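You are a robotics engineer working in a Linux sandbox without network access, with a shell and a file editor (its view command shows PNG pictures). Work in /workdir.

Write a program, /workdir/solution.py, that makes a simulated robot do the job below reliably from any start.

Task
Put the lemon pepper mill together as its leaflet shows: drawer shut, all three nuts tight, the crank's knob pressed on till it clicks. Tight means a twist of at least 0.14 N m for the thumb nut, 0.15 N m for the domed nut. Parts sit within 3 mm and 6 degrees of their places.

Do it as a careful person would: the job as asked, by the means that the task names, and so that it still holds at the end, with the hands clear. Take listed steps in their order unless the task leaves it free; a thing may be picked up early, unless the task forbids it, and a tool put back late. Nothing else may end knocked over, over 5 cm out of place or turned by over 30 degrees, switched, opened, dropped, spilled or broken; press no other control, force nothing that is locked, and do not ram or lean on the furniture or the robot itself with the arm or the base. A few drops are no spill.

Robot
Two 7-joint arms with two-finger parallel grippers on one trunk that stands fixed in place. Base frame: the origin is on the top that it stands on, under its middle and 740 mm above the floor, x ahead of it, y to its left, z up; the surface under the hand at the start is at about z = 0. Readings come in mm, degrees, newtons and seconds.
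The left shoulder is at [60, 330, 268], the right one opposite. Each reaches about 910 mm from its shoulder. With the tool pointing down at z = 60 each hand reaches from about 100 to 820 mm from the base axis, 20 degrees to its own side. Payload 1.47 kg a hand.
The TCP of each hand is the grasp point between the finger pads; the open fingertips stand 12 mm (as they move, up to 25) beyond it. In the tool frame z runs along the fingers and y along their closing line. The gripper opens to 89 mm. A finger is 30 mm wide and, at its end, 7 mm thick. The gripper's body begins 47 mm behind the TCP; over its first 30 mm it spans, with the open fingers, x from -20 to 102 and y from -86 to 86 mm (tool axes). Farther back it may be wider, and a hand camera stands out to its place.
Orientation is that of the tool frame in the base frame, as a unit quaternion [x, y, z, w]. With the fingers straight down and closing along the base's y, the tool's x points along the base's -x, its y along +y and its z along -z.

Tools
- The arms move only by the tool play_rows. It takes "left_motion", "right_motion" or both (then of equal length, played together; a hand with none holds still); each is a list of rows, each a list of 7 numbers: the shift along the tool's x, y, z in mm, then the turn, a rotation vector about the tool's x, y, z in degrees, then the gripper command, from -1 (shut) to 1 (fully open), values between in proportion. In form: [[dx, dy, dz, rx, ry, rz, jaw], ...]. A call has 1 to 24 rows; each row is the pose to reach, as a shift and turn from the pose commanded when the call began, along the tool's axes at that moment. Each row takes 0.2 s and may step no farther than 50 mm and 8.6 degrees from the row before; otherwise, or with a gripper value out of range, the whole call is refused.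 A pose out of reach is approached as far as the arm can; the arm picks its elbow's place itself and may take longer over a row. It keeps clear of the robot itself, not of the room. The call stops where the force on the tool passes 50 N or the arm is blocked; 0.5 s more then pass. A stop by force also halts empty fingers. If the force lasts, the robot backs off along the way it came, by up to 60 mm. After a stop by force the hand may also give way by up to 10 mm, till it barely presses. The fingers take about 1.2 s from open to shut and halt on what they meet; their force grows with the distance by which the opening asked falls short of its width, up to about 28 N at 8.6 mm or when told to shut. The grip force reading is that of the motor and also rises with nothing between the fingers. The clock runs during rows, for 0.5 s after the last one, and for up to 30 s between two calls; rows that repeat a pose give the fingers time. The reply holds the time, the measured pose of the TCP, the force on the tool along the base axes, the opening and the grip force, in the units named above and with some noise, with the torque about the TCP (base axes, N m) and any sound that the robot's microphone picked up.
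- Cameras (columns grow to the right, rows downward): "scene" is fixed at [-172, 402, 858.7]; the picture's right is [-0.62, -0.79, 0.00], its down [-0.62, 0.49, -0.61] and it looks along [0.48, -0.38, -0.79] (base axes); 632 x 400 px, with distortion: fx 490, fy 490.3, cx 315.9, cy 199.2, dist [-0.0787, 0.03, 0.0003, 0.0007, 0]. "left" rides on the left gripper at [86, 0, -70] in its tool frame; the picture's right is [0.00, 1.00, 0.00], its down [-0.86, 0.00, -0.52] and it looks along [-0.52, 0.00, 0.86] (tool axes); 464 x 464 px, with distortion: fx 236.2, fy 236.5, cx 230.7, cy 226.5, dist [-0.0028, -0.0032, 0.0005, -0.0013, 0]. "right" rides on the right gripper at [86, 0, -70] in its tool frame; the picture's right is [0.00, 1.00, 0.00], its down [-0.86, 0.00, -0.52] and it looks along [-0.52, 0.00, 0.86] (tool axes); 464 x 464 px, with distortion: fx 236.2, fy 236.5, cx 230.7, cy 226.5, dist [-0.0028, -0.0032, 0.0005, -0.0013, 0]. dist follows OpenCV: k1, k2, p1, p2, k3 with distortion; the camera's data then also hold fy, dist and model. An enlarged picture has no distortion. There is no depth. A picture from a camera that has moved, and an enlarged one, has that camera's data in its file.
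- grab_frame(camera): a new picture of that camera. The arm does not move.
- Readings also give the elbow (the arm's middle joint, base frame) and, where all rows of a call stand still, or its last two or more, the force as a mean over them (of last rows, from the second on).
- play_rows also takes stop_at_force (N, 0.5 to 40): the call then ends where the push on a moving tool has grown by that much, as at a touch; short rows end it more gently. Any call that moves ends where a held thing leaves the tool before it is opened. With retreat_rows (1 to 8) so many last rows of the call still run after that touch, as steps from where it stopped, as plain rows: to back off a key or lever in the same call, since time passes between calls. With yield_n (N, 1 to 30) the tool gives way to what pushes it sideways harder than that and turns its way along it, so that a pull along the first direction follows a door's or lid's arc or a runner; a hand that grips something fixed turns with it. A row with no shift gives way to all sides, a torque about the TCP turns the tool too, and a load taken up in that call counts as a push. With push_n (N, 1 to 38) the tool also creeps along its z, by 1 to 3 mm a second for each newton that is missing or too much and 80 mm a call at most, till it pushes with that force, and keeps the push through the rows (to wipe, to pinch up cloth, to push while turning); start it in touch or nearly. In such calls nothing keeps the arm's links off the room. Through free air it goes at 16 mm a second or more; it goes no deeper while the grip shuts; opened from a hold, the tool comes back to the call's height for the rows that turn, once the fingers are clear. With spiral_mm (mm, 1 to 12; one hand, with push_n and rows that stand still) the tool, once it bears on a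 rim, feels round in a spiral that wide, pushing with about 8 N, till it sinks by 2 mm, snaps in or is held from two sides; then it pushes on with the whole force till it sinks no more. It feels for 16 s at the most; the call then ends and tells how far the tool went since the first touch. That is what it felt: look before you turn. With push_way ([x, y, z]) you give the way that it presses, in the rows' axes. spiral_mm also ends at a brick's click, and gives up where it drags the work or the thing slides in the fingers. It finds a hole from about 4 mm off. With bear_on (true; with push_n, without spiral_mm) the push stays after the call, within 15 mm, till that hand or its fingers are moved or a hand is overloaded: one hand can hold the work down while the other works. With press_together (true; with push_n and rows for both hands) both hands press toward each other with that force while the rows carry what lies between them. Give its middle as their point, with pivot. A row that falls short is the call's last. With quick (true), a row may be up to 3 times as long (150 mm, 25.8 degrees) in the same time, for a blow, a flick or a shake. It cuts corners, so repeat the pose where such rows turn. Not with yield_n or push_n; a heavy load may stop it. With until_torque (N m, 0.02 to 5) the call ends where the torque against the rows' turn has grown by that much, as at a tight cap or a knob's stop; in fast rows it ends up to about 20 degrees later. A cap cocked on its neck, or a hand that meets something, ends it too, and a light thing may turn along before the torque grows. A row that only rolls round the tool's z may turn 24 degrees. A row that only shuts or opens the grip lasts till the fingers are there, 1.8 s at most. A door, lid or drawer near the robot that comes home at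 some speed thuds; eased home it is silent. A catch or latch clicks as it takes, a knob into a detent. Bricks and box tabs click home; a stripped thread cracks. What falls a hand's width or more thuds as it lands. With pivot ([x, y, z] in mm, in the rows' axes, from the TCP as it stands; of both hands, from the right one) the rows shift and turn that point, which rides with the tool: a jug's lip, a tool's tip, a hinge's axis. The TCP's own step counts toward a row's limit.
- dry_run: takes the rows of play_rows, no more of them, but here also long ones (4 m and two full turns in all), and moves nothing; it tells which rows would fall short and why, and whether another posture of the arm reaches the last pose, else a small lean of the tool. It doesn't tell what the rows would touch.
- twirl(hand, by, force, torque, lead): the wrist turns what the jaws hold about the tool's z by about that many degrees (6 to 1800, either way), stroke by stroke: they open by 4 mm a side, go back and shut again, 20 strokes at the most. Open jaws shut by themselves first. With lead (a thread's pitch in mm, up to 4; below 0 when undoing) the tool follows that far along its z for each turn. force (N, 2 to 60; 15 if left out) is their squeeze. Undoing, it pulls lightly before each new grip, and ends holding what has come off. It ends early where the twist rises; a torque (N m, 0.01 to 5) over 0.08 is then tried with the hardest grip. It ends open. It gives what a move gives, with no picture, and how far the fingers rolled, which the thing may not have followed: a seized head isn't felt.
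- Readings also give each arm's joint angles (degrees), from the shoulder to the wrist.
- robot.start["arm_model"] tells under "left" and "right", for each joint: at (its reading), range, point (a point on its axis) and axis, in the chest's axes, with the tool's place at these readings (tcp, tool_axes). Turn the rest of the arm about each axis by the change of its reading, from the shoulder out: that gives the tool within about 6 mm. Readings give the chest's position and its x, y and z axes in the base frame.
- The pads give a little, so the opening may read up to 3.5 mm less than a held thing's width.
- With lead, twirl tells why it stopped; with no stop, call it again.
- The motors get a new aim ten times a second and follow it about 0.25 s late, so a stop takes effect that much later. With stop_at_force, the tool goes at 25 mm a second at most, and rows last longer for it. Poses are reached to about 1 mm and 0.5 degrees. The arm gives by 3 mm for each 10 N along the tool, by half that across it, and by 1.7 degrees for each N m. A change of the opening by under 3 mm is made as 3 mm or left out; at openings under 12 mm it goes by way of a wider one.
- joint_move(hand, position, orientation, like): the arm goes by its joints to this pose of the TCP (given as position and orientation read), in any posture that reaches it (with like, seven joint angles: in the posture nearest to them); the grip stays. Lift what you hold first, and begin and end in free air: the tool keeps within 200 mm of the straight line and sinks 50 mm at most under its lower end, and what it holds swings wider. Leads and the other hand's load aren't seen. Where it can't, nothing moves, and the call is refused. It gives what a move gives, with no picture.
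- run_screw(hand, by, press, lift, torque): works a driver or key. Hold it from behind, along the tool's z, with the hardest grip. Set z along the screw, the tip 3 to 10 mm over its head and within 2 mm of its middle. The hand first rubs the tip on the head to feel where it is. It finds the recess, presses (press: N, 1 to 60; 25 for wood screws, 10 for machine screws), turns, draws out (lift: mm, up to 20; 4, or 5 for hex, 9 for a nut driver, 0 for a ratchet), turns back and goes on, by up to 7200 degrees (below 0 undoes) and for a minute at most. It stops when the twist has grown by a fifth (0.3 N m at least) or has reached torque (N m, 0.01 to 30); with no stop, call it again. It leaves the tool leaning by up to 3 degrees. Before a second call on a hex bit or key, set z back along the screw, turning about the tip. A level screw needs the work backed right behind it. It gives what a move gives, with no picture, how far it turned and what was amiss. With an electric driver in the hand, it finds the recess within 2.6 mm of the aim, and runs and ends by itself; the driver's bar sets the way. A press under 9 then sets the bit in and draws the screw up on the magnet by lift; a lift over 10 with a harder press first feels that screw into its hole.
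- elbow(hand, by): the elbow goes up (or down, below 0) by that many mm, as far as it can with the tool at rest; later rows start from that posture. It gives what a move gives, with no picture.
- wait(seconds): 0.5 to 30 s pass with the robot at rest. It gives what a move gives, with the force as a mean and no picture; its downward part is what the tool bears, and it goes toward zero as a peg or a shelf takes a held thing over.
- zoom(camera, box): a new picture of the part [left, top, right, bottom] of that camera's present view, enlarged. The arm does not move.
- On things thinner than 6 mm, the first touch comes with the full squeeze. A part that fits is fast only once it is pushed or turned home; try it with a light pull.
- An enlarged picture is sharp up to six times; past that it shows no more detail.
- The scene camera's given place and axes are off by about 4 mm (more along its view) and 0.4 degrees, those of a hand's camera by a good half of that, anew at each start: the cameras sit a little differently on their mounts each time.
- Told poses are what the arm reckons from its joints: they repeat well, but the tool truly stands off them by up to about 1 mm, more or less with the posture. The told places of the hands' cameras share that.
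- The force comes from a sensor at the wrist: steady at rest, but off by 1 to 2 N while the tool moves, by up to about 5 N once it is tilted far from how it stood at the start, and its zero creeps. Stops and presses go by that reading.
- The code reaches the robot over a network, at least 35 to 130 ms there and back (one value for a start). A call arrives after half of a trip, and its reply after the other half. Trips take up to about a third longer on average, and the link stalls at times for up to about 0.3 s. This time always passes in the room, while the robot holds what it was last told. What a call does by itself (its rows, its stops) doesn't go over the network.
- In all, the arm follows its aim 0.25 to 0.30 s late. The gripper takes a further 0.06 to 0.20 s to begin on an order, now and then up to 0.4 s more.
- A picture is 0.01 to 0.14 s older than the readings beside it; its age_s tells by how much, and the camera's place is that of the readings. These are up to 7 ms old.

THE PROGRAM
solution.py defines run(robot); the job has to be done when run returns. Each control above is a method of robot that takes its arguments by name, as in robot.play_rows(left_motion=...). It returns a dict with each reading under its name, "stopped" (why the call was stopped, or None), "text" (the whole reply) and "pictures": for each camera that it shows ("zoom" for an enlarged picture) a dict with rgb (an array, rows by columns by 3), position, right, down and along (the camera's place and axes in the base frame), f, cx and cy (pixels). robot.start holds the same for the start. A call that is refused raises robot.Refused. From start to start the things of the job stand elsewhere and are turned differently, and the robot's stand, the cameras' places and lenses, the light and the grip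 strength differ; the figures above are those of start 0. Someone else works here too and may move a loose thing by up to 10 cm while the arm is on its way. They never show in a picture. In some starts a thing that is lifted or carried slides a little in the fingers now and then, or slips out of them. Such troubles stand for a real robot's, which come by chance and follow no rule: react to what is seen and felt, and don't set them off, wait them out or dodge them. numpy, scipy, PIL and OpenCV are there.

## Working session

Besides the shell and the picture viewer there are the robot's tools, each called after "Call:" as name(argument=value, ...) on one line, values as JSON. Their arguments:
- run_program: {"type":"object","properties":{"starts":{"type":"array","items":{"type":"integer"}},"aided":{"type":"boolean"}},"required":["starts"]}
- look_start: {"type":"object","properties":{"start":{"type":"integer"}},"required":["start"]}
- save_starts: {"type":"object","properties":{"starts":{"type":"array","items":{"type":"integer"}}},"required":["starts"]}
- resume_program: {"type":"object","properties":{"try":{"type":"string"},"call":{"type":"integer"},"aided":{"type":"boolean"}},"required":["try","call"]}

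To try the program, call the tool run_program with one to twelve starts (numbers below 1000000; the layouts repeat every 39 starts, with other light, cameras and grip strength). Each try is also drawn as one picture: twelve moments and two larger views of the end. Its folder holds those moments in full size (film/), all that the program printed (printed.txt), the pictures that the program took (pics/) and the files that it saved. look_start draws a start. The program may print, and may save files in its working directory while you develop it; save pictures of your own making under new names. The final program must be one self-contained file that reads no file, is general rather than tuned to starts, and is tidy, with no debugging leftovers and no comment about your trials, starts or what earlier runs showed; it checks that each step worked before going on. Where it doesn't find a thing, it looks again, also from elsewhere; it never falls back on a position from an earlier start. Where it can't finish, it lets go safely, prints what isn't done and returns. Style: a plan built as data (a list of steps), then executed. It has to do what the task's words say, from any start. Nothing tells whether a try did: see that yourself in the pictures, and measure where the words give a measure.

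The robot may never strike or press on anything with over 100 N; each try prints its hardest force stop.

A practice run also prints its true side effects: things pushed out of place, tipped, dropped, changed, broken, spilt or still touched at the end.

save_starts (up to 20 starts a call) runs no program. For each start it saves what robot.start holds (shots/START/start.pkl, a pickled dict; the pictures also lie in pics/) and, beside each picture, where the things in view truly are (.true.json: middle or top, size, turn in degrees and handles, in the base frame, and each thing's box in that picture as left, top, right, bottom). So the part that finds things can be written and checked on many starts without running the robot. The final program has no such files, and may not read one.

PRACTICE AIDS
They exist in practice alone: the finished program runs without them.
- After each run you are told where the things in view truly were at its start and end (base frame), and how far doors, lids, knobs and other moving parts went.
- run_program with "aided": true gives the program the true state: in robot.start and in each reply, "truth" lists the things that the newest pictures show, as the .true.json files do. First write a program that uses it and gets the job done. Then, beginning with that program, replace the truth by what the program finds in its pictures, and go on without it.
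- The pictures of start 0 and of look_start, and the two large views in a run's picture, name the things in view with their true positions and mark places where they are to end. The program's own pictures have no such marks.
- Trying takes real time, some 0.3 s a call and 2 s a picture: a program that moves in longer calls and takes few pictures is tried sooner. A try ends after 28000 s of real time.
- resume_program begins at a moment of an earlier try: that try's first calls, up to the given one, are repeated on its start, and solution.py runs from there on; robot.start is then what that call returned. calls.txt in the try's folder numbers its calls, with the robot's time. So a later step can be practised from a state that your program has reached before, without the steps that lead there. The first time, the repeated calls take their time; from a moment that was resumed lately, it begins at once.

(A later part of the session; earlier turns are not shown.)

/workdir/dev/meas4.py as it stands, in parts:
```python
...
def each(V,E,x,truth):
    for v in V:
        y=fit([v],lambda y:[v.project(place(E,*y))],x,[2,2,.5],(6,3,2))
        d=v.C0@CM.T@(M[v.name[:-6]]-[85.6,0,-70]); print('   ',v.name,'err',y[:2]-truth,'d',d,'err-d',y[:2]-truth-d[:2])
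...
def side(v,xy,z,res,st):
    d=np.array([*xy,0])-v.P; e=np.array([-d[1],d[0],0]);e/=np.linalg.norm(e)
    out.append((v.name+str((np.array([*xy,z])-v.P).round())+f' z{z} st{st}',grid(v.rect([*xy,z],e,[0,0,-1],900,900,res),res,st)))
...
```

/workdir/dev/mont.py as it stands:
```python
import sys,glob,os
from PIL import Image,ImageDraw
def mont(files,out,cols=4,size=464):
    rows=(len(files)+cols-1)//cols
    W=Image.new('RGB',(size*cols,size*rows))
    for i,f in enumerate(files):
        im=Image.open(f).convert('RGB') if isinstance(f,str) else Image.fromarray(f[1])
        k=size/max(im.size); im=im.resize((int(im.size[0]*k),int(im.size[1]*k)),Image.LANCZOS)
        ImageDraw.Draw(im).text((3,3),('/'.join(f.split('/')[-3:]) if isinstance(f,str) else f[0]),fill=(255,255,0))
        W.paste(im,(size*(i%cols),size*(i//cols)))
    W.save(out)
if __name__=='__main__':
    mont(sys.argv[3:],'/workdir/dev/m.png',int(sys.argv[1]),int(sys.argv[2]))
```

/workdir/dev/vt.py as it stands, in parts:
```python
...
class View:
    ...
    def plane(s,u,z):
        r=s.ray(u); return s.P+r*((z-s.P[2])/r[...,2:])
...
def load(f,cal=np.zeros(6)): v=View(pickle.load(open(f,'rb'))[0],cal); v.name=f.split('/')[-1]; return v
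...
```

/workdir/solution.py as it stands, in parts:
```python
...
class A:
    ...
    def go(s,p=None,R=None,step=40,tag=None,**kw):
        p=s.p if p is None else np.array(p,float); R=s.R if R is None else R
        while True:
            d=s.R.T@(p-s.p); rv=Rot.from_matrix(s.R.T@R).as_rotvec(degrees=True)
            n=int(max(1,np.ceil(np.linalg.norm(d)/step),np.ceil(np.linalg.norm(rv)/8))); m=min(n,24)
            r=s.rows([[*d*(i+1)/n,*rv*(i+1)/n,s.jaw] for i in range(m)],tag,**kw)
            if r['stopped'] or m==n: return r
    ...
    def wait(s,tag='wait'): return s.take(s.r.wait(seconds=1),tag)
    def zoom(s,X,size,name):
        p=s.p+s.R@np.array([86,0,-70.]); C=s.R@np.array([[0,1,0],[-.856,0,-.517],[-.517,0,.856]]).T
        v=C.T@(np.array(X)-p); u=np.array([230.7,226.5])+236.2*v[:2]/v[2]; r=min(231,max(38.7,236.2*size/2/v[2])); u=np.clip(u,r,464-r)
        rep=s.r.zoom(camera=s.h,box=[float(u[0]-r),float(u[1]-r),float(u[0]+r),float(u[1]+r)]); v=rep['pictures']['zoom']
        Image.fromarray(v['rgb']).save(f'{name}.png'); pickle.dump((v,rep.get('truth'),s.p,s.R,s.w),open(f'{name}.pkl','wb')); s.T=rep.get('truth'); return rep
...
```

```bash
cd /workdir; mkdir -p src; cat > src/10_head.py <<'E'
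"""Puts the lemon pepper mill together in the order of its leaflet.

The job is the list PLAN at the end of this file. Every part is found with the hand cameras,
measured from close by, set in its place by feel and checked before the next one is taken.
Lengths are in mm, angles in degrees, forces in N and torques in N m.
"""
from dataclasses import dataclass, field, replace

import cv2
import numpy as np
from scipy.spatial.transform import Rotation


class Trouble(Exception):
    """Something did not work; the step may be tried again."""


# ---------------------------------------------------------------- geometry

UP = np.array([0.0, 0.0, 1.0])


def wrap(angle, period=360.0):
    return (angle + period / 2) % period - period / 2


def length(vector):
    return float(np.linalg.norm(vector))


def bearing(vector):
    return float(np.degrees(np.arctan2(vector[1], vector[0])))


def turned(vector):
    """The matrix of a rotation vector."""
    return cv2.Rodrigues(np.radians(np.asarray(vector, float)))[0]


def turn_of(matrix):
    """The rotation vector of a matrix."""
    return Rotation.from_matrix(matrix).as_rotvec(degrees=True)


@dataclass(frozen=True, eq=False)
class Pose:
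    at: np.ndarray
    axes: np.ndarray

    def __matmul__(self, other):
        return Pose(self.carry(other.at), self.axes @ other.axes)

    def carry(self, points):
        return np.asarray(points, float) @ self.axes.T + self.at

    def inverse(self):
        return Pose(-self.at @ self.axes, self.axes.T)

    def shifted(self, by):
        return Pose(self.at + by, self.axes)

    def raised(self, by):
        return self.shifted(by * UP)

    def at_height(self, z):
        return self.raised(z - self.at[2])

    def toward(self, other, share):
        turn = turn_of(self.axes.T @ other.axes)
        return Pose(self.at + share * (other.at - self.at), self.axes @ turned(share * turn))

    @property
    def yaw(self):
        return wrap(bearing(self.axes[:, 1]) - 90)

    @property
    def tilt(self):
        return float(np.degrees(np.arccos(np.clip(self.axes[2, 2], -1, 1))))


def flat(x=0.0, y=0.0, z=0.0, yaw=0.0):
    """An upright pose."""
    return Pose(np.array([x, y, z], float), turned([0, 0, yaw]))


def pitched(angle):
    return Pose(np.zeros(3), turned([0, angle, 0]))


def pointing_down(x, y, z, yaw, lean=0.0):
    """A tool pose. At yaw 0 the camera is on the -x side; a positive lean lowers the camera."""
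    return flat(x, y, z, yaw) @ pitched(180 - lean)
E
cat > src/20_parts.py <<'E'


# ---------------------------------------------------------------- the parts
# An edge is an array of pairs of points: a sample, and a neighbour that gives its direction.

def circle(x, y, z, radius, count=36, span=(0, 360)):
    angle = np.radians(span[0] + (span[1] - span[0]) * (np.arange(count) + 0.5) / count)
    angle = np.stack([angle, angle + 0.005], 1)
    return np.stack([x + radius * np.cos(angle), y + radius * np.sin(angle), z + 0 * angle], 2)


def line(start, end, count=16):
    share = (np.arange(count) + 1) / (count + 1)
    share = np.stack([share, share + 0.002], 1)[..., None]
    return np.array(start, float) * (1 - share) + np.array(end, float) * share


def rectangle(x0, x1, y0, y1, z, count=16):
    corners = [(x0, y0, z), (x1, y0, z), (x1, y1, z), (x0, y1, z)]
    return joined(*[line(corners[k - 1], corners[k], count) for k in range(4)])


def joined(*edges):
    return np.concatenate(edges)


def mirrored(edges, axis):
    """The edges together with their mirror image."""
    return joined(edges, edges * np.where(np.arange(3) == axis, -1, 1))


def discs_over(x0, x1, y0, y1, top, radius=14):
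    """Discs (x, y, radius, top) that cover a rectangle."""
    inset = 0.8 * radius
    xs, ys = (np.linspace(a + inset, b - inset, int((b - a) / (1.2 * radius))) for a, b in ((x0, x1), (y0, y1)))
    return [(x, y, radius, top) for x in xs for y in ys]


@dataclass(frozen=True)
class Hold:
    """A way to take a part: where, with which tool yaws, how wide it is there, how low the fingertips go."""
    at: tuple
    yaws: tuple
    width: float
    tips: float
    spare: float = 16.0


@dataclass(frozen=True, eq=False)
class Kind:
    """The shape of a part, in a frame that stands on its underside."""
    name: str
    height: float
    edges: np.ndarray
    discs: list
    hold: Hold
    other_holds: tuple = ()
    symmetry: float = 0.0          # the turn after which it is the same again; 0 for round parts


ANY_YAW = tuple(range(0, 360, 15))

BOX = Kind(
    "mill box", 74,
    joined(rectangle(-76, 76, -48, 52, 74, 24), circle(0, 0, 74, 22.5, 40)),
    discs_over(-78, 78, -54, 54, 74) + [(-62, 0, 4, 88), (62, 0, 4, 88)],
    Hold((0, 34), (0, 180), 36, 59, 6), (Hold((0, -32), (0, 180), 32, 59, 6),), 360)
DRAWER = Kind(
    "drawer", 34.4,
    joined(mirrored(line((23.3, 2, 34.4), (23.3, 77, 34.4)), 0), mirrored(line((28.3, 2, 34.4), (28.3, 77, 34.4)), 0),
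           line((-22, 79, 34.4), (22, 79, 34.4)), line((-22, -0.3, 38.5), (22, -0.3, 38.5))),
    discs_over(-29, 29, -6, 84, 39) + [(0, -17, 11, 28)],
    Hold((0, 19), (90, 270), 56.5, 8),
    (Hold((0, 42), (90, 270), 56.5, 8), Hold((0, 64), (90, 270), 56.5, 8), Hold((0, -20), (90, 270), 16, 6),
     Hold((0, 81.5), (0, 180), 5, 18)), 360)
RING = Kind(
    "ring burr", 28, joined(circle(0, 0, 28, 17.95), circle(0, 0, 27, 22)), [(0, 0, 22, 28)],
    Hold((0, 0), ANY_YAW, 44, 18.5), (Hold((0, 0), ANY_YAW, 44, 6),))
SHAFT = Kind(
    "burr shaft", 92.6, joined(circle(0, 0, 92.6, 2, 16), rectangle(-4, 4, -4, 4, 80.8, 8), circle(0, 0, 69.3, 6, 24)),
    [(0, 0, 15, 22), (0, 0, 8, 93)],
    Hold((0, 0), (0, 90, 180, 270), 8, 71.5), (Hold((0, 0), ANY_YAW, 12, 40, 20),), 90)
HOPPER = Kind(
    "hopper", 36,
    joined(circle(0, 0, 36, 29.55), circle(0, 0, 36, 26.35), circle(0, 0, 36, 11.1, 16), circle(0, 0, 36, 6.4, 16),
           mirrored(joined(mirrored(line((42, 11, 4), (72, 11, 4), 10), 1), line((73, -10, 4), (73, 10, 4), 6),
                           circle(62, 0, 4, 3.8, 10)), 0)),
    [(0, 0, 30, 36)] + [(x, 0, 14, 4) for x in (-64, -50, -36, 36, 50, 64)],
    Hold((0, 0), (0, 180, 30, 150, 210, 330), 59, 21), (Hold((0, 0), ANY_YAW, 59, 16),), 180)
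THUMB_NUT = Kind(
    "thumb nut", 16, joined(circle(0, 0, 16, 10.03), circle(0, 0, 16, 3.3, 20)), [(0, 0, 11, 16)],
    Hold((0, 0), ANY_YAW, 22, 3))
COLLAR = Kind(
    "setting collar", 14, joined(circle(0, 0, 14, 14.05), circle(0, 0, 14, 6.5, 28)), [(0, 0, 15, 14)],
    Hold((0, 0), ANY_YAW, 30, 3))
CRANK = Kind(
    "crank", 10,
    joined(circle(0, 0, 12, 12, 30, (40, 320)), rectangle(-4.4, 4.4, -4.4, 4.4, 12, 6),
           mirrored(line((14, 6.9, 8.2), (62, 6.9, 8.2)), 1), circle(72, 0, 9, 10, 24, (-130, 130))),
    [(0, 0, 12, 12), (18, 0, 9, 9), (30, 0, 9, 9), (42, 0, 9, 9), (54, 0, 9, 9), (72, 0, 10, 23)],
    Hold((30, 0), (0, 180), 14, 2), (Hold((42, 0), (0, 180), 14, 2),), 360)
DOMED_NUT = Kind(
    "domed nut", 16, circle(0, 0, 15.5, 11.2, 48), [(0, 0, 12, 20)],
    Hold((0, 0), ANY_YAW, 24, 3))
KNOB = Kind(
    "crank knob", 27, circle(0, 0, 26, 15, 48), [(0, 0, 15, 33)],
    Hold((0, 0), ANY_YAW, 30, 10))
E
cat > src/30_vision.py <<'E'


# ---------------------------------------------------------------- measuring in pictures

class View:
    """An undistorted picture and the pose of the camera that took it."""

    def __init__(self, picture, told, mount_error):
        self.rgb = picture["rgb"]
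        self.focal = picture["f"]
        self.middle = np.array([picture["cx"], picture["cy"]])
        self.told = told
        self.correct(mount_error)
        red, green, blue = cv2.split(np.log(self.rgb.astype(np.float32) + 12))
        self.tones = cv2.merge([cv2.GaussianBlur((red + green + blue) / 3, (0, 0), 0.9),
                                cv2.GaussianBlur(red - green, (0, 0), 1.2),
                                cv2.GaussianBlur(blue - green, (0, 0), 1.2)])

    def correct(self, mount_error):
        self.camera = self.told @ Pose(mount_error[:3], turned(mount_error[3:]))

    def project(self, points):
        seen = (points - self.camera.at) @ self.camera.axes
        return self.middle + self.focal * seen[..., :2] / np.maximum(seen[..., 2:], 1.0)

    def shows(self, pixels, border=3):
        return ((pixels > border) & (pixels < np.array(self.rgb.shape[1::-1]) - 1 - border)).all(-1)

    def sample(self, pixels):
        """Brightness, redness and blueness (all logarithmic) at an array of rows of pixels."""
        return cv2.remap(self.tones, pixels.astype(np.float32), None, cv2.INTER_LINEAR,
                         borderMode=cv2.BORDER_REPLICATE)

    def scale(self, point):
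        """Pixels for each mm at a point."""
        return self.focal / max(1.0, (point - self.camera.at) @ self.camera.axes[:, 2])

    def nearest_edges(self, edges, reach):
        """For each sample of the edges: the best edge within reach (pixels), its normal, whether there is one."""
        pixels = self.project(edges)
        spot, along = pixels[:, 0], pixels[:, 1] - pixels[:, 0]
        along /= np.linalg.norm(along, axis=1, keepdims=True) + 1e-9
        normal = along[:, ::-1] * [1, -1]
        steps = np.arange(-np.ceil(reach) - 1.5, np.ceil(reach) + 1.6, 0.5)
        track = spot[:, None] + steps[None, :, None] * normal[:, None]
        tones = sum(self.sample(track + k * along[:, None]) for k in (-2, 0, 2)) / 3
        slope = np.linalg.norm((tones[:, 4:] - tones[:, :-4]) * TONE_WEIGHTS, axis=2)
        before, here, after, steps = slope[:, :-2], slope[:, 1:-1], slope[:, 2:], steps[3:-3]
        worth = ((here >= before) & (here > after) & (here > 0.05)) * np.sqrt(here) * np.exp(-0.5 * (steps / reach) ** 2)
        best = np.arange(len(spot)), worth.argmax(1)
        found = (worth[best] > 0) & self.shows(spot)
        bend = np.minimum(before[best] - 2 * here[best] + after[best], -1e-6)
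        offset = np.where(found, steps[best[1]] + 0.25 * (before[best] - after[best]) / bend, 0)
        return spot + offset[:, None] * normal, normal, found


TONE_WEIGHTS = np.array([1.0, 2.0, 1.2], np.float32)


def fit(views, model, spread, reach):
    """Find the values for which model(values), a list of edges for each view, lies on the pictures' edges.

    The values start at zero and are expected within their spread; reach is the search range in mm.
    Returns them with the share of the samples that ended on an edge.
    """
    stiffness = 1 / np.array(spread, float) ** 2
    values = np.zeros(len(spread))
    scales = [view.scale(edges[:, 0].mean(0)) for view, edges in zip(views, model(values))]
    for span in np.geomspace(reach, 0.4, 6):
        shown = model(values)
        reaches = [max(2.0, span * scale) for scale in scales]
        hits = [view.nearest_edges(edges, r) for view, edges, r in zip(views, shown, reaches)]
        goal, normal, found = (np.concatenate(column) for column in zip(*hits))
        slack = np.concatenate([np.full(len(edges), r / 3) for edges, r in zip(shown, reaches)])

        def misses(trial):
            pixels = [view.project(edges[:, 0]) for view, edges in zip(views, model(trial))]
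            return ((np.concatenate(pixels) - goal) * normal).sum(1)

        miss = misses(values)
        slopes = np.stack([(misses(values + 0.01 * unit) - miss) / 0.01 for unit in np.eye(len(values))], 1)
        change = np.zeros(len(values))
        for soft in (3, 3, 2, 2, 1, 1, 1, 1):
            weighted = slopes.T * found / (1 + ((miss + slopes @ change) / (soft * slack)) ** 2) ** 2
            change = -np.linalg.solve(weighted @ slopes + np.diag(stiffness), weighted @ miss + stiffness * values)
        values = values + change
    inside = np.concatenate([view.shows(view.project(edges[:, 0])) for view, edges in zip(views, model(values))])
    on_edge = found & (np.abs(misses(values)) < 2 * slack)
    return values, on_edge.sum() / max(inside.sum(), 0.5 * len(inside))


def fit_upright(views, edges, guess, reach=4.0, turning=True):
    """The pose of an upright part at a known height, and how well it fits."""
    def pose(values):
        return guess @ flat(values[0], values[1], 0, values[2])

    values, quality = fit(views, lambda v: [pose(v).carry(edges)] * len(views), [5, 5, 10 if turning else 1e-3], reach)
    return pose(values), quality


def fit_mount(views, edges, guess):
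    """The error of the camera's mount, from pictures of one upright part taken from several sides."""
    def model(values):
        for view in views:
            view.correct(values[3:])
        return [(guess @ flat(values[0], values[1], 0, values[2])).carry(edges)] * len(views)

    values, quality = fit(views, model, [5, 5, 5, 2, 2, 2, 0.25, 0.25, 0.25], 9.0)
    return values[3:], guess @ flat(values[0], values[1], 0, values[2]), quality
E
cat > src/50_hand.py <<'E'


# ---------------------------------------------------------------- a hand

FULL_OPENING = 89.0
CAMERA_MOUNT = Pose(np.array([85.6, 0.0, -70.0]), turned([0, -31.13, 0]) @ turned([0, 0, 90]))
WRIST_BEHIND, WRIST_ASIDE = 247.0, 76.0
MOST_ROLL = 158.0


def fingertip(opening):
    """How far the fingertips stand beyond the TCP; they swing on links of 55 mm."""
    return float(np.sqrt(55 ** 2 - (opening / 2 - 8.9) ** 2) - 29.8)


def gripper_points(opening):
    """Points on the outside of the gripper and its camera, in the tool's frame."""
    half, tip = opening / 2, fingertip(opening)
    knuckle = 52 + 0.39 * opening
    blocks = [((-16, 16), (half, half + 7), (tip - 40, tip)),
              ((-9, 9), (half + 14, half + 14), (tip - 40, tip - 9)),
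              ((-15, 15), (half + 18, half + 18), (tip - 50, tip - 39)),
              ((-7, 7), (half + 20, half + 36), (tip - 50, tip - 50)),
              ((-7, 7), (half + 36, knuckle), (-35 - 0.15 * opening,) * 2),
              ((-24, 24), (0, 51), (-40, -40)),
              ((-38, 38), (0, 51), (-110, -110)),
              ((-58, -34), (0, 16), (-78, -78)),
              ((-58, -58), (0, 16), (-118, -118)),
              ((40, 70), (0, 7), (-80, -80)),
              ((72, 100), (0, 15), (-54, -54)),
              ((107, 107), (0, 15), (-80, -70))]
    points = np.concatenate([
        np.stack(np.meshgrid(*[np.linspace(a, b, 1 + int(np.ceil((b - a) / 9))) for a, b in block]), -1).reshape(-1, 3)
        for block in blocks] + [circle(0, 0, z, 48, 8, (0, 180))[:, 0] for z in (-160, -220, -290)])
    return np.concatenate([points, points * [1, -1, 1]])


class Hand:
    """One arm with its gripper and camera."""

    def __init__(self, robot, side):
        self.robot, self.side = robot, side
        self.model = robot.start["arm_model"][side]
        self.chest = np.array(robot.start["chest position"], float)
        self.shoulder = self.chest + self.model["point"][0]
        self.mount_error = np.zeros(6)
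        self.calibrated = False
        self.jaw = 1.0
        self.note(robot.start)

    # readings

    def note(self, reply, aim=None):
        """Take the readings of a reply, and keep track of the commanded pose, which is not among them."""
        def reading(name):
            return reply[f"{self.side}_{name}"]

        self.pose = Pose(np.array(reading("position"), float), Rotation.from_quat(reading("orientation")).as_matrix())
        self.force, self.torque = np.array(reading("force"), float), np.array(reading("torque"), float)
        self.opening, self.joints = reading("gripper_width"), np.array(reading("joint angles"), float)
        self.stopped, self.text = reply["stopped"], reply["text"]
        trace(self)  # DEV
        if aim is None or self.stopped:
            self.aim, self.readings = self.pose, 1
        else:
            self.aim = aim

    def rest(self, seconds=0.5):
        self.note(self.robot.wait(seconds=seconds), self.aim)

    # reach

    def roll_at(self, pose):
        """The angle of the last joint in the plain posture: 0 with the camera away from the shoulder."""
        return wrap(bearing(pose.carry([0, 0, -WRIST_BEHIND]) - self.shoulder) - 180 - pose.yaw)

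    def stretch_at(self, pose):
        """The distance from the shoulder to the wrist."""
        way = pose.carry([0, 0, -WRIST_BEHIND]) - self.shoulder
        along = way @ pose.axes[:, 2]
        return float(np.hypot(along, length(way - along * pose.axes[:, 2]) - WRIST_ASIDE))

    def reaches(self, pose):
        return 148 < self.stretch_at(pose) < 636 and abs(self.roll_at(pose)) < MOST_ROLL

    def forward(self, joints):
        """The tool's pose at these joint angles, and its motion for each degree of each joint."""
        link, points, axes = Pose(self.chest, np.eye(3)), [], []
        for angle, zero, point, axis in zip(joints, self.model["at"], self.model["point"], self.model["axis"]):
            points.append(link.carry(point))
            axes.append(link.axes @ axis)
            turn = turned(np.multiply(axis, angle - zero))
            link = link @ Pose(point - turn @ point, turn)
        tool = link @ Pose(np.array(self.model["tcp"]), np.array(self.model["tool_axes"]).T)
        return tool, np.vstack([np.radians(np.cross(axes, tool.at - np.array(points))).T, np.array(axes).T])

    def plain_posture(self, pose):
        """Joint angles for a pose with the elbow up and the arm in one upright plane."""
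        swing = bearing(pose.at - self.shoulder) * np.sign(self.model["axis"][0][2])
        joints = np.array([swing, -20, 0, 120, 0, 80, self.roll_at(pose)])
        for _ in range(30):
            tool, motion = self.forward(joints)
            motion[:, 2] = 0
            error = np.concatenate([pose.at - tool.at, turn_of(pose.axes @ tool.axes.T)])
            step = motion.T @ np.linalg.solve(motion @ motion.T + 0.01 * np.eye(6), error)
            joints = joints + step * min(1.0, 15 / (np.abs(step).max() + 1e-9))
        return joints

    # motion

    def rows(self, poses):
        back = self.aim.inverse()
        steps = [back @ pose for pose in poses]
        return {f"{self.side}_motion": [[*map(float, s.at), *map(float, turn_of(s.axes)), self.jaw] for s in steps]}

    def can_follow(self, poses):
        return "fall short" not in self.robot.dry_run(**self.rows(poses))["text"]

    def play(self, poses, **options):
        """One call through these poses, a row each."""
        self.note(self.robot.play_rows(**self.rows(poses), **options), None if "push_n" in options else poses[-1])

    def follow(self, corners, stride=36.0, turn=8.0, **options):
        """Go through the poses on straight lines. Returns False if the motion was stopped."""
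        poses, last = [], self.aim
        for corner in corners:
            angle = length(turn_of(last.axes.T @ corner.axes))
            count = int(np.ceil(max(length(corner.at - last.at) / stride, angle / turn, 0.01)))
            poses += [last.toward(corner, (k + 1) / count) for k in range(count)]
            last = corner
        for first in range(0, len(poses), 24):
            self.play(poses[first:first + 24], **options)
            if self.stopped:
                return False
            if length(self.pose.at - self.aim.at) > 12 or length(turn_of(self.pose.axes.T @ self.aim.axes)) > 4:
                self.aim, self.readings = self.pose, 1
                raise Trouble(f"the {self.side} arm fell short of its pose")
        return True

    def move(self, *corners, **options):
        """Go through free air."""
        if not self.follow(corners, **options):
            raise Trouble(f"the {self.side} hand was stopped: {self.stopped}")
        self.readings = min(self.readings + 1, 4)
        far = length(self.pose.at - self.aim.at) > 2
        self.aim = self.aim.toward(self.pose, 1 if far else 1 / self.readings)

    def settle(self, pose, within=0.35):
        """Come to rest as near to a pose as the joints' friction allows."""
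        for attempt in range(6):
            self.move(*([pose.raised(1.5)] if attempt else []), pose, stride=12)
            if length((self.pose.at - pose.at)[:2]) < within:
                return

    def feel(self, pose, force=4.0, stride=4.0):
        """Go toward a pose till something is met. Returns whether something was."""
        return not self.follow([pose], stride=stride, stop_at_force=force)

    def swing(self, pose):
        """Go to a pose in free air by the joints, ending in the plain posture."""
        quaternion = Rotation.from_matrix(pose.axes).as_quat()
        self.note(self.robot.joint_move(hand=self.side, position=pose.at.tolist(), orientation=quaternion.tolist(),
                                        like=self.plain_posture(pose).tolist()), pose)

    def open_to(self, opening):
        self.jaw = float(np.clip(2 * opening / FULL_OPENING - 1, -1, 1))
        self.play([self.aim])

    # pictures

    def picture(self, box):
        """An enlarged picture of a part of the camera's view, taken at rest."""
        self.rest()
        reply = self.robot.zoom(camera=self.side, box=[float(side) for side in box])
        shot = reply["pictures"]["zoom"]
        axes = Rotation.from_matrix(np.array([shot["right"], shot["down"], shot["along"]]).T).as_matrix()
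        told = Pose(self.pose.at + axes @ CAMERA_MOUNT.axes.T @ CAMERA_MOUNT.at, axes)
        keep(self, reply, told)  # DEV
        return View(shot, told, self.mount_error)

    def look_at(self, points, margin=10.0):
        """An enlarged picture of these points with a margin (mm) round them."""
        lens = self.robot.start["pictures"][self.side]
        size = min(lens["rgb"].shape[:2])
        camera = self.pose @ CAMERA_MOUNT @ Pose(self.mount_error[:3], np.eye(3))
        seen = camera.inverse().carry(np.reshape(points, (-1, 3)))
        depth = np.maximum(seen[:, 2:], 20)
        pixels = [lens["cx"], lens["cy"]] + lens["f"] * seen[:, :2] / depth
        low, high = np.clip(pixels.min(0), 0, size), np.clip(pixels.max(0), 0, size)
        half = np.clip((high - low).max() / 2 + lens["f"] * margin / depth.mean(), size / 12, size / 2 - 8)
        middle = np.clip((low + high) / 2, half, size - half)
        return self.picture([*(middle - half), *(middle + half)])
E
cat > src/95_dev.py <<'E'


import pickle, sys
np.set_printoptions(precision=2, suppress=True, linewidth=200)
COUNT = [0, 0]
def caller():
    f = sys._getframe(2); names = []
    while f and f.f_code.co_name != 'run' and len(names) < 7:
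        names.append(f.f_code.co_name); f = f.f_back
    return [n for n in names if n not in ('note', 'play', 'picture', 'look_at', '<lambda>', '<listcomp>')]
def trace(h):
    ex = [l for l in h.text.split('\n') if not l.startswith(('left_', 'right_', 'chest')) and 'joints allow' not in l]
    with open('trace.txt', 'a') as f:
        print(ex[0], h.side[0], '<'.join(caller()[:4]), h.pose.at, 'yaw %.1f' % h.pose.yaw, 'F', h.force, 'T', h.torque, 'w', h.opening, 'j', h.joints.round().astype(int), ' | '.join(ex[1:]), file=f)
def keep(h, reply, told):
    COUNT[0] += 1
    name = 'v%03d_%s' % (COUNT[0], caller()[0] if caller() else 'x')
    with open('trace.txt', 'a') as f: print('PIC', name, file=f)
    pickle.dump(dict(shot=reply['pictures']['zoom'], told=(told.at, told.axes), err=h.mount_error, truth=reply.get('truth'), tool=(h.pose.at, h.pose.axes), opening=h.opening, side=h.side), open(name + '.pkl', 'wb'))
def log(*a):
    with open('trace.txt', 'a') as f: print('##', *a, file=f)
def ps(p): return '%s yaw %.1f tilt %.1f' % (p.at, p.yaw, p.tilt)
E
cat > src/x_survey.py <<'E'
def run(robot):
    H=[Hand(robot,'left'),Hand(robot,'right')]
    def polar(h,az,r,z,roll=0):
        a=np.radians(az); return pointing_down(h.shoulder[0]+r*np.cos(a),h.shoulder[1]+r*np.sin(a),z,az-180-roll)
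    for h in H: h.move(h.aim.at_height(390))
    H[0].move(H[0].aim.shifted([0,max(0,380-H[0].aim.at[1]),0]))
    H[1].move(H[1].aim.shifted([0,min(0,-250-H[1].aim.at[1]),0]))
    park=[polar(H[0],60,330,380),polar(H[1],-25,310,400)]
    for h,p in zip(H,park): h.swing(p)
    for h,p,S in zip(H,park,([(90,300),(55,300),(55,540),(30,470),(15,300),(-5,440),(-25,300),(-35,470),(-65,300)],[(-5,310),(25,430),(35,300),(45,500),(70,300)])):
        for az,r in S:
            q=polar(h,az,r,350); mid=polar(h,(az+bearing(h.aim.at-h.shoulder))/2,(r+length((h.aim.at-h.shoulder)[:2]))/2,350)
            if not h.can_follow([mid,q]): print('no',h.side,az,r); continue
            h.move(mid,q); h.picture([101,0,361,260])
        h.swing(p)
E
cat > dev/mk.sh <<'E'
#!/bin/bash
# dev build: numbered sources + optional extra file
cd /workdir; cat src/[0-9]*.py $@ > solution.py; python3 -c "import ast;ast.parse(open('solution.py').read())"
E
chmod +x dev/mk.sh; dev/mk.sh src/x_survey.py
```

```text
(no output)
```

Call:
run_program(starts=[0,7], aided=true)

```text
start 0: the program ran to its end; ended at 64 s after 64 calls; force stops 0; side effects: none; picture: runs/010_start0/film.png
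truly, at the start (base frame, mm): mill box middle [264.0, 10.0, 44.0], turned -121.0 degrees; mill drawer middle [227.0, 187.0, 20.0], turned -165.0 degrees; ring burr middle [211.0, 342.0, 14.0], turned 68.0 degrees; burr shaft middle [49.0, 207.0, 46.0], turned -117.0 degrees; copper hopper middle [383.0, 288.0, 18.0], turned 102.0 degrees; setting collar middle [120.0, -248.0, 7.0], turned -89.0 degrees; crank middle [389.0, -34.0, 12.0], turned -90.0 degrees; thumb nut middle [163.0, -170.0, 8.0], turned 77.0 degrees; thumb nut middle [430.0, 122.0, 8.0], turned 110.0 degrees; domed nut middle [302.0, -215.0, 10.0], turned -55.0 degrees; crank knob middle [245.0, -292.0, 17.0], turned -117.0 degrees; leaflet middle [563.0, 64.0, 133.0], turned -89.0 degrees; juice glass middle [300.0, -360.0, 31.0], turned -90.0 degrees
truly, at the end (base frame, mm): mill box middle [264.0, 10.0, 44.0], turned -121.0 degrees; mill drawer middle [227.0, 187.0, 20.0], turned -165.0 degrees; ring burr middle [211.0, 342.0, 14.0], turned 68.0 degrees; burr shaft middle [49.0, 207.0, 46.0], turned -117.0 degrees; copper hopper middle [383.0, 288.0, 18.0], turned 102.0 degrees; setting collar middle [120.0, -248.0, 7.0], turned -89.0 degrees; crank middle [389.0, -34.0, 12.0], turned -90.0 degrees; thumb nut middle [163.0, -170.0, 8.0], turned 77.0 degrees; thumb nut middle [430.0, 122.0, 8.0], turned 110.0 degrees; domed nut middle [302.0, -215.0, 10.0], turned -55.0 degrees; crank knob middle [245.0, -292.0, 17.0], turned -117.0 degrees; spouted juice bowl middle [338.0, -475.0, 20.0], turned -90.0 degrees; juicer base middle [281.0, -625.0, 54.0], turned -90.0 degrees; juice glass middle [300.0, -360.0, 31.0], turned -90.0 degrees; large cone middle [210.0, -410.0, 28.0], turned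 -90.0 degrees; leaflet middle [559.0, -625.0, 133.0], turned -90.0 degrees

start 7: the program ran to its end; ended at 62 s after 64 calls; force stops 0; side effects: none; picture: runs/010_start7/film.png
truly, at the start (base frame, mm): mill box middle [257.0, 496.0, 44.0], turned 107.0 degrees; mill drawer middle [209.0, 708.0, 20.0], turned 125.0 degrees; ring burr middle [73.0, 656.0, 14.0], turned -132.0 degrees; burr shaft middle [452.0, 801.0, 46.0], turned -165.0 degrees; copper hopper middle [393.0, 639.0, 18.0], turned -96.0 degrees; setting collar middle [356.0, 361.0, 7.0], turned -115.0 degrees; crank middle [250.0, 205.0, 12.0], turned 159.0 degrees; thumb nut middle [459.0, 401.0, 8.0], turned -18.0 degrees; thumb nut middle [402.0, 298.0, 8.0], turned 35.0 degrees; domed nut middle [110.0, 435.0, 10.0], turned 170.0 degrees; crank knob middle [400.0, 459.0, 17.0], turned -22.0 degrees; juice glass middle [350.0, 90.0, 31.0], turned -90.0 degrees; spouted juice bowl middle [388.0, -25.0, 20.0], turned -90.0 degrees; large cone middle [260.0, 40.0, 28.0], turned -90.0 degrees; juicer base middle [331.0, -175.0, 54.0], turned -90.0 degrees; drip coaster middle [240.0, -50.0, 8.0], turned -90.0 degrees
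truly, at the end (base frame, mm): mill box middle [257.0, 496.0, 44.0], turned 107.0 degrees; mill drawer middle [209.0, 708.0, 20.0], turned 125.0 degrees; ring burr middle [73.0, 656.0, 14.0], turned -132.0 degrees; burr shaft middle [452.0, 801.0, 46.0], turned -165.0 degrees; copper hopper middle [393.0, 639.0, 18.0], turned -96.0 degrees; setting collar middle [356.0, 361.0, 7.0], turned -115.0 degrees; crank middle [250.0, 205.0, 12.0], turned 159.0 degrees; thumb nut middle [459.0, 401.0, 8.0], turned -18.0 degrees; thumb nut middle [402.0, 298.0, 8.0], turned 35.0 degrees; domed nut middle [110.0, 435.0, 10.0], turned 170.0 degrees; crank knob middle [400.0, 459.0, 17.0], turned -22.0 degrees; small lemon half middle [350.0, -440.0, 18.0], turned -90.0 degrees; yellow lolly mould middle [299.0, -595.0, 41.0], turned -90.0 degrees; drive spindle middle [245.0, -300.0, 39.0], turned -90.0 degrees; pulp strainer middle [405.0, -325.0, 15.0], turned -90.0 degrees; spindle holder middle [245.0, -300.0, 12.0], turned -90.0 degrees
```

```bash
cd /workdir; cat > dev/L.py <<'E'
import glob,sys,pickle,re,os
sys.path.insert(0,'/workdir/dev')
from mont import mont
exec(''.join(open(f).read() for f in sorted(glob.glob('/workdir/src/[0-9]*.py'))))
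def log(*a):
    if VERBOSE: print('##',*a)
VERBOSE=False
def loadv(f,err=None):
    d=pickle.load(open(f,'rb')); v=View(d['shot'],Pose(*d['told']),d['err'] if err is None else err); v.d=d; v.name='/'.join(f.split('/')[-2:])[:-4]; v.tool=Pose(*d['tool']); return v
def rundir(n): return sorted(glob.glob('/workdir/runs/%03d_*'%int(n)))[0]
def over(v,edges,col=(255,0,0)):
    im=cv2.resize(v.rgb,None,fx=2,fy=2,interpolation=cv2.INTER_CUBIC)
    for p in v.project(edges[:,0]):
        if abs(p).max()<1e4: cv2.circle(im,tuple(int(a) for a in np.round((p*2+.5)*16)),28,col,-1,cv2.LINE_AA,4)
    return (v.name,im)
if __name__=='__main__':
    cols,size=int(sys.argv[1]),int(sys.argv[2])
    mont([(v.name,v.rgb) for v in map(loadv,sys.argv[3:])],'/workdir/dev/m.png',cols,size)
E
python3 dev/L.py 7 280 runs/010*/v*.pkl runs/011*/v*.pkl
```

```text
Traceback (most recent call last):
  File "/workdir/dev/L.py", line 18, in <module>
    mont([(v.name,v.rgb) for v in map(loadv,sys.argv[3:])],'/workdir/dev/m.png',cols,size)
                                  ~~~^^^^^^^^^^^^^^^^^^^^
  File "/workdir/dev/L.py", line 9, in loadv
    d=pickle.load(open(f,'rb')); v=View(d['shot'],Pose(*d['told']),d['err'] if err is None else err); v.d=d; v.name='/'.join(f.split('/')[-2:])[:-4]; v.tool=Pose(*d['tool']); return v
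                  ~~~~^^^^^^^^
FileNotFoundError: [Errno 2] No such file or directory: 'runs/011*/v*.pkl'
```

View /workdir/dev/m.png

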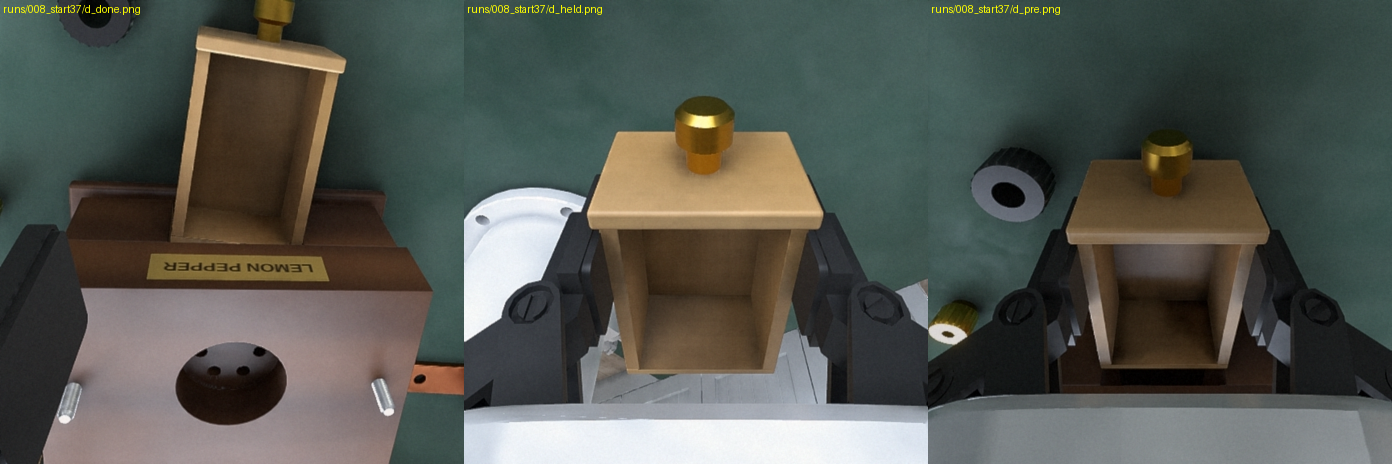

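```bash
cd /workdir; python3 dev/L.py 7 280 runs/010*/v*.pkl; grep -B1 PIC runs/010_start7/trace.txt | grep rest | sed 's/F .* j / /' | cut -c1-150
```

```text
t: 14.6 l rest [ 60.3 629.8 349.6] yaw -89.9  [-73 -36 -12 128  -7  87   8] 
t: 17.8 l rest [231.9 574.9 349.8] yaw -125.1  [-57 -35   2 128   1  87  -1] 
t: 21.2 l rest [369.5 771.7 349.8] yaw -125.1  [-55  13   0  81   0  86   0] 
t: 24.6 l rest [466.4 564.7 350.1] yaw -149.8  [-41  -2  11  99   0  83   0] 
t: 27.8 l rest [350.1 407.5 350.2] yaw -164.9  [-36 -36  14 128   8  87  -9] 
t: 30.9 l rest [498.9 291.2 350.5] yaw 175.1  [-28  -9  30 105   5  83  -4] 
t: 34.0 l rest [331.9 203.6 350.5] yaw 155.0  [-15 -40  26 127  17  90 -20] 
t: 37.0 l rest [445.1  60.5 350.4] yaw 144.8  [-18  -3  52  99   2  83  -2] 
t: 40.4 l rest [186.8  58.2 350.2] yaw 115.1  [  7 -48  36 126  26  95 -30] 
t: 46.2 r rest [ 368.7 -357.3  349.6] yaw 175.2  [-14 -33   7 126   4  86  -4] 
t: 49.4 r rest [ 449.9 -148.7  350. ] yaw -155.0  [ -1 -10  23 107   4  82  -4] 
t: 52.2 r rest [ 305.7 -158.2  350. ] yaw -145.2  [  5 -38  21 127  12  89 -14] 
t: 55.5 r rest [413.7  23.5 350. ] yaw -135.1  [ 8  6 39 92 -3 84  3] 
t: 58.9 r rest [163.1 -48.9 350.7] yaw -110.2  [ 23 -43  30 127  20  92 -23] 
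```

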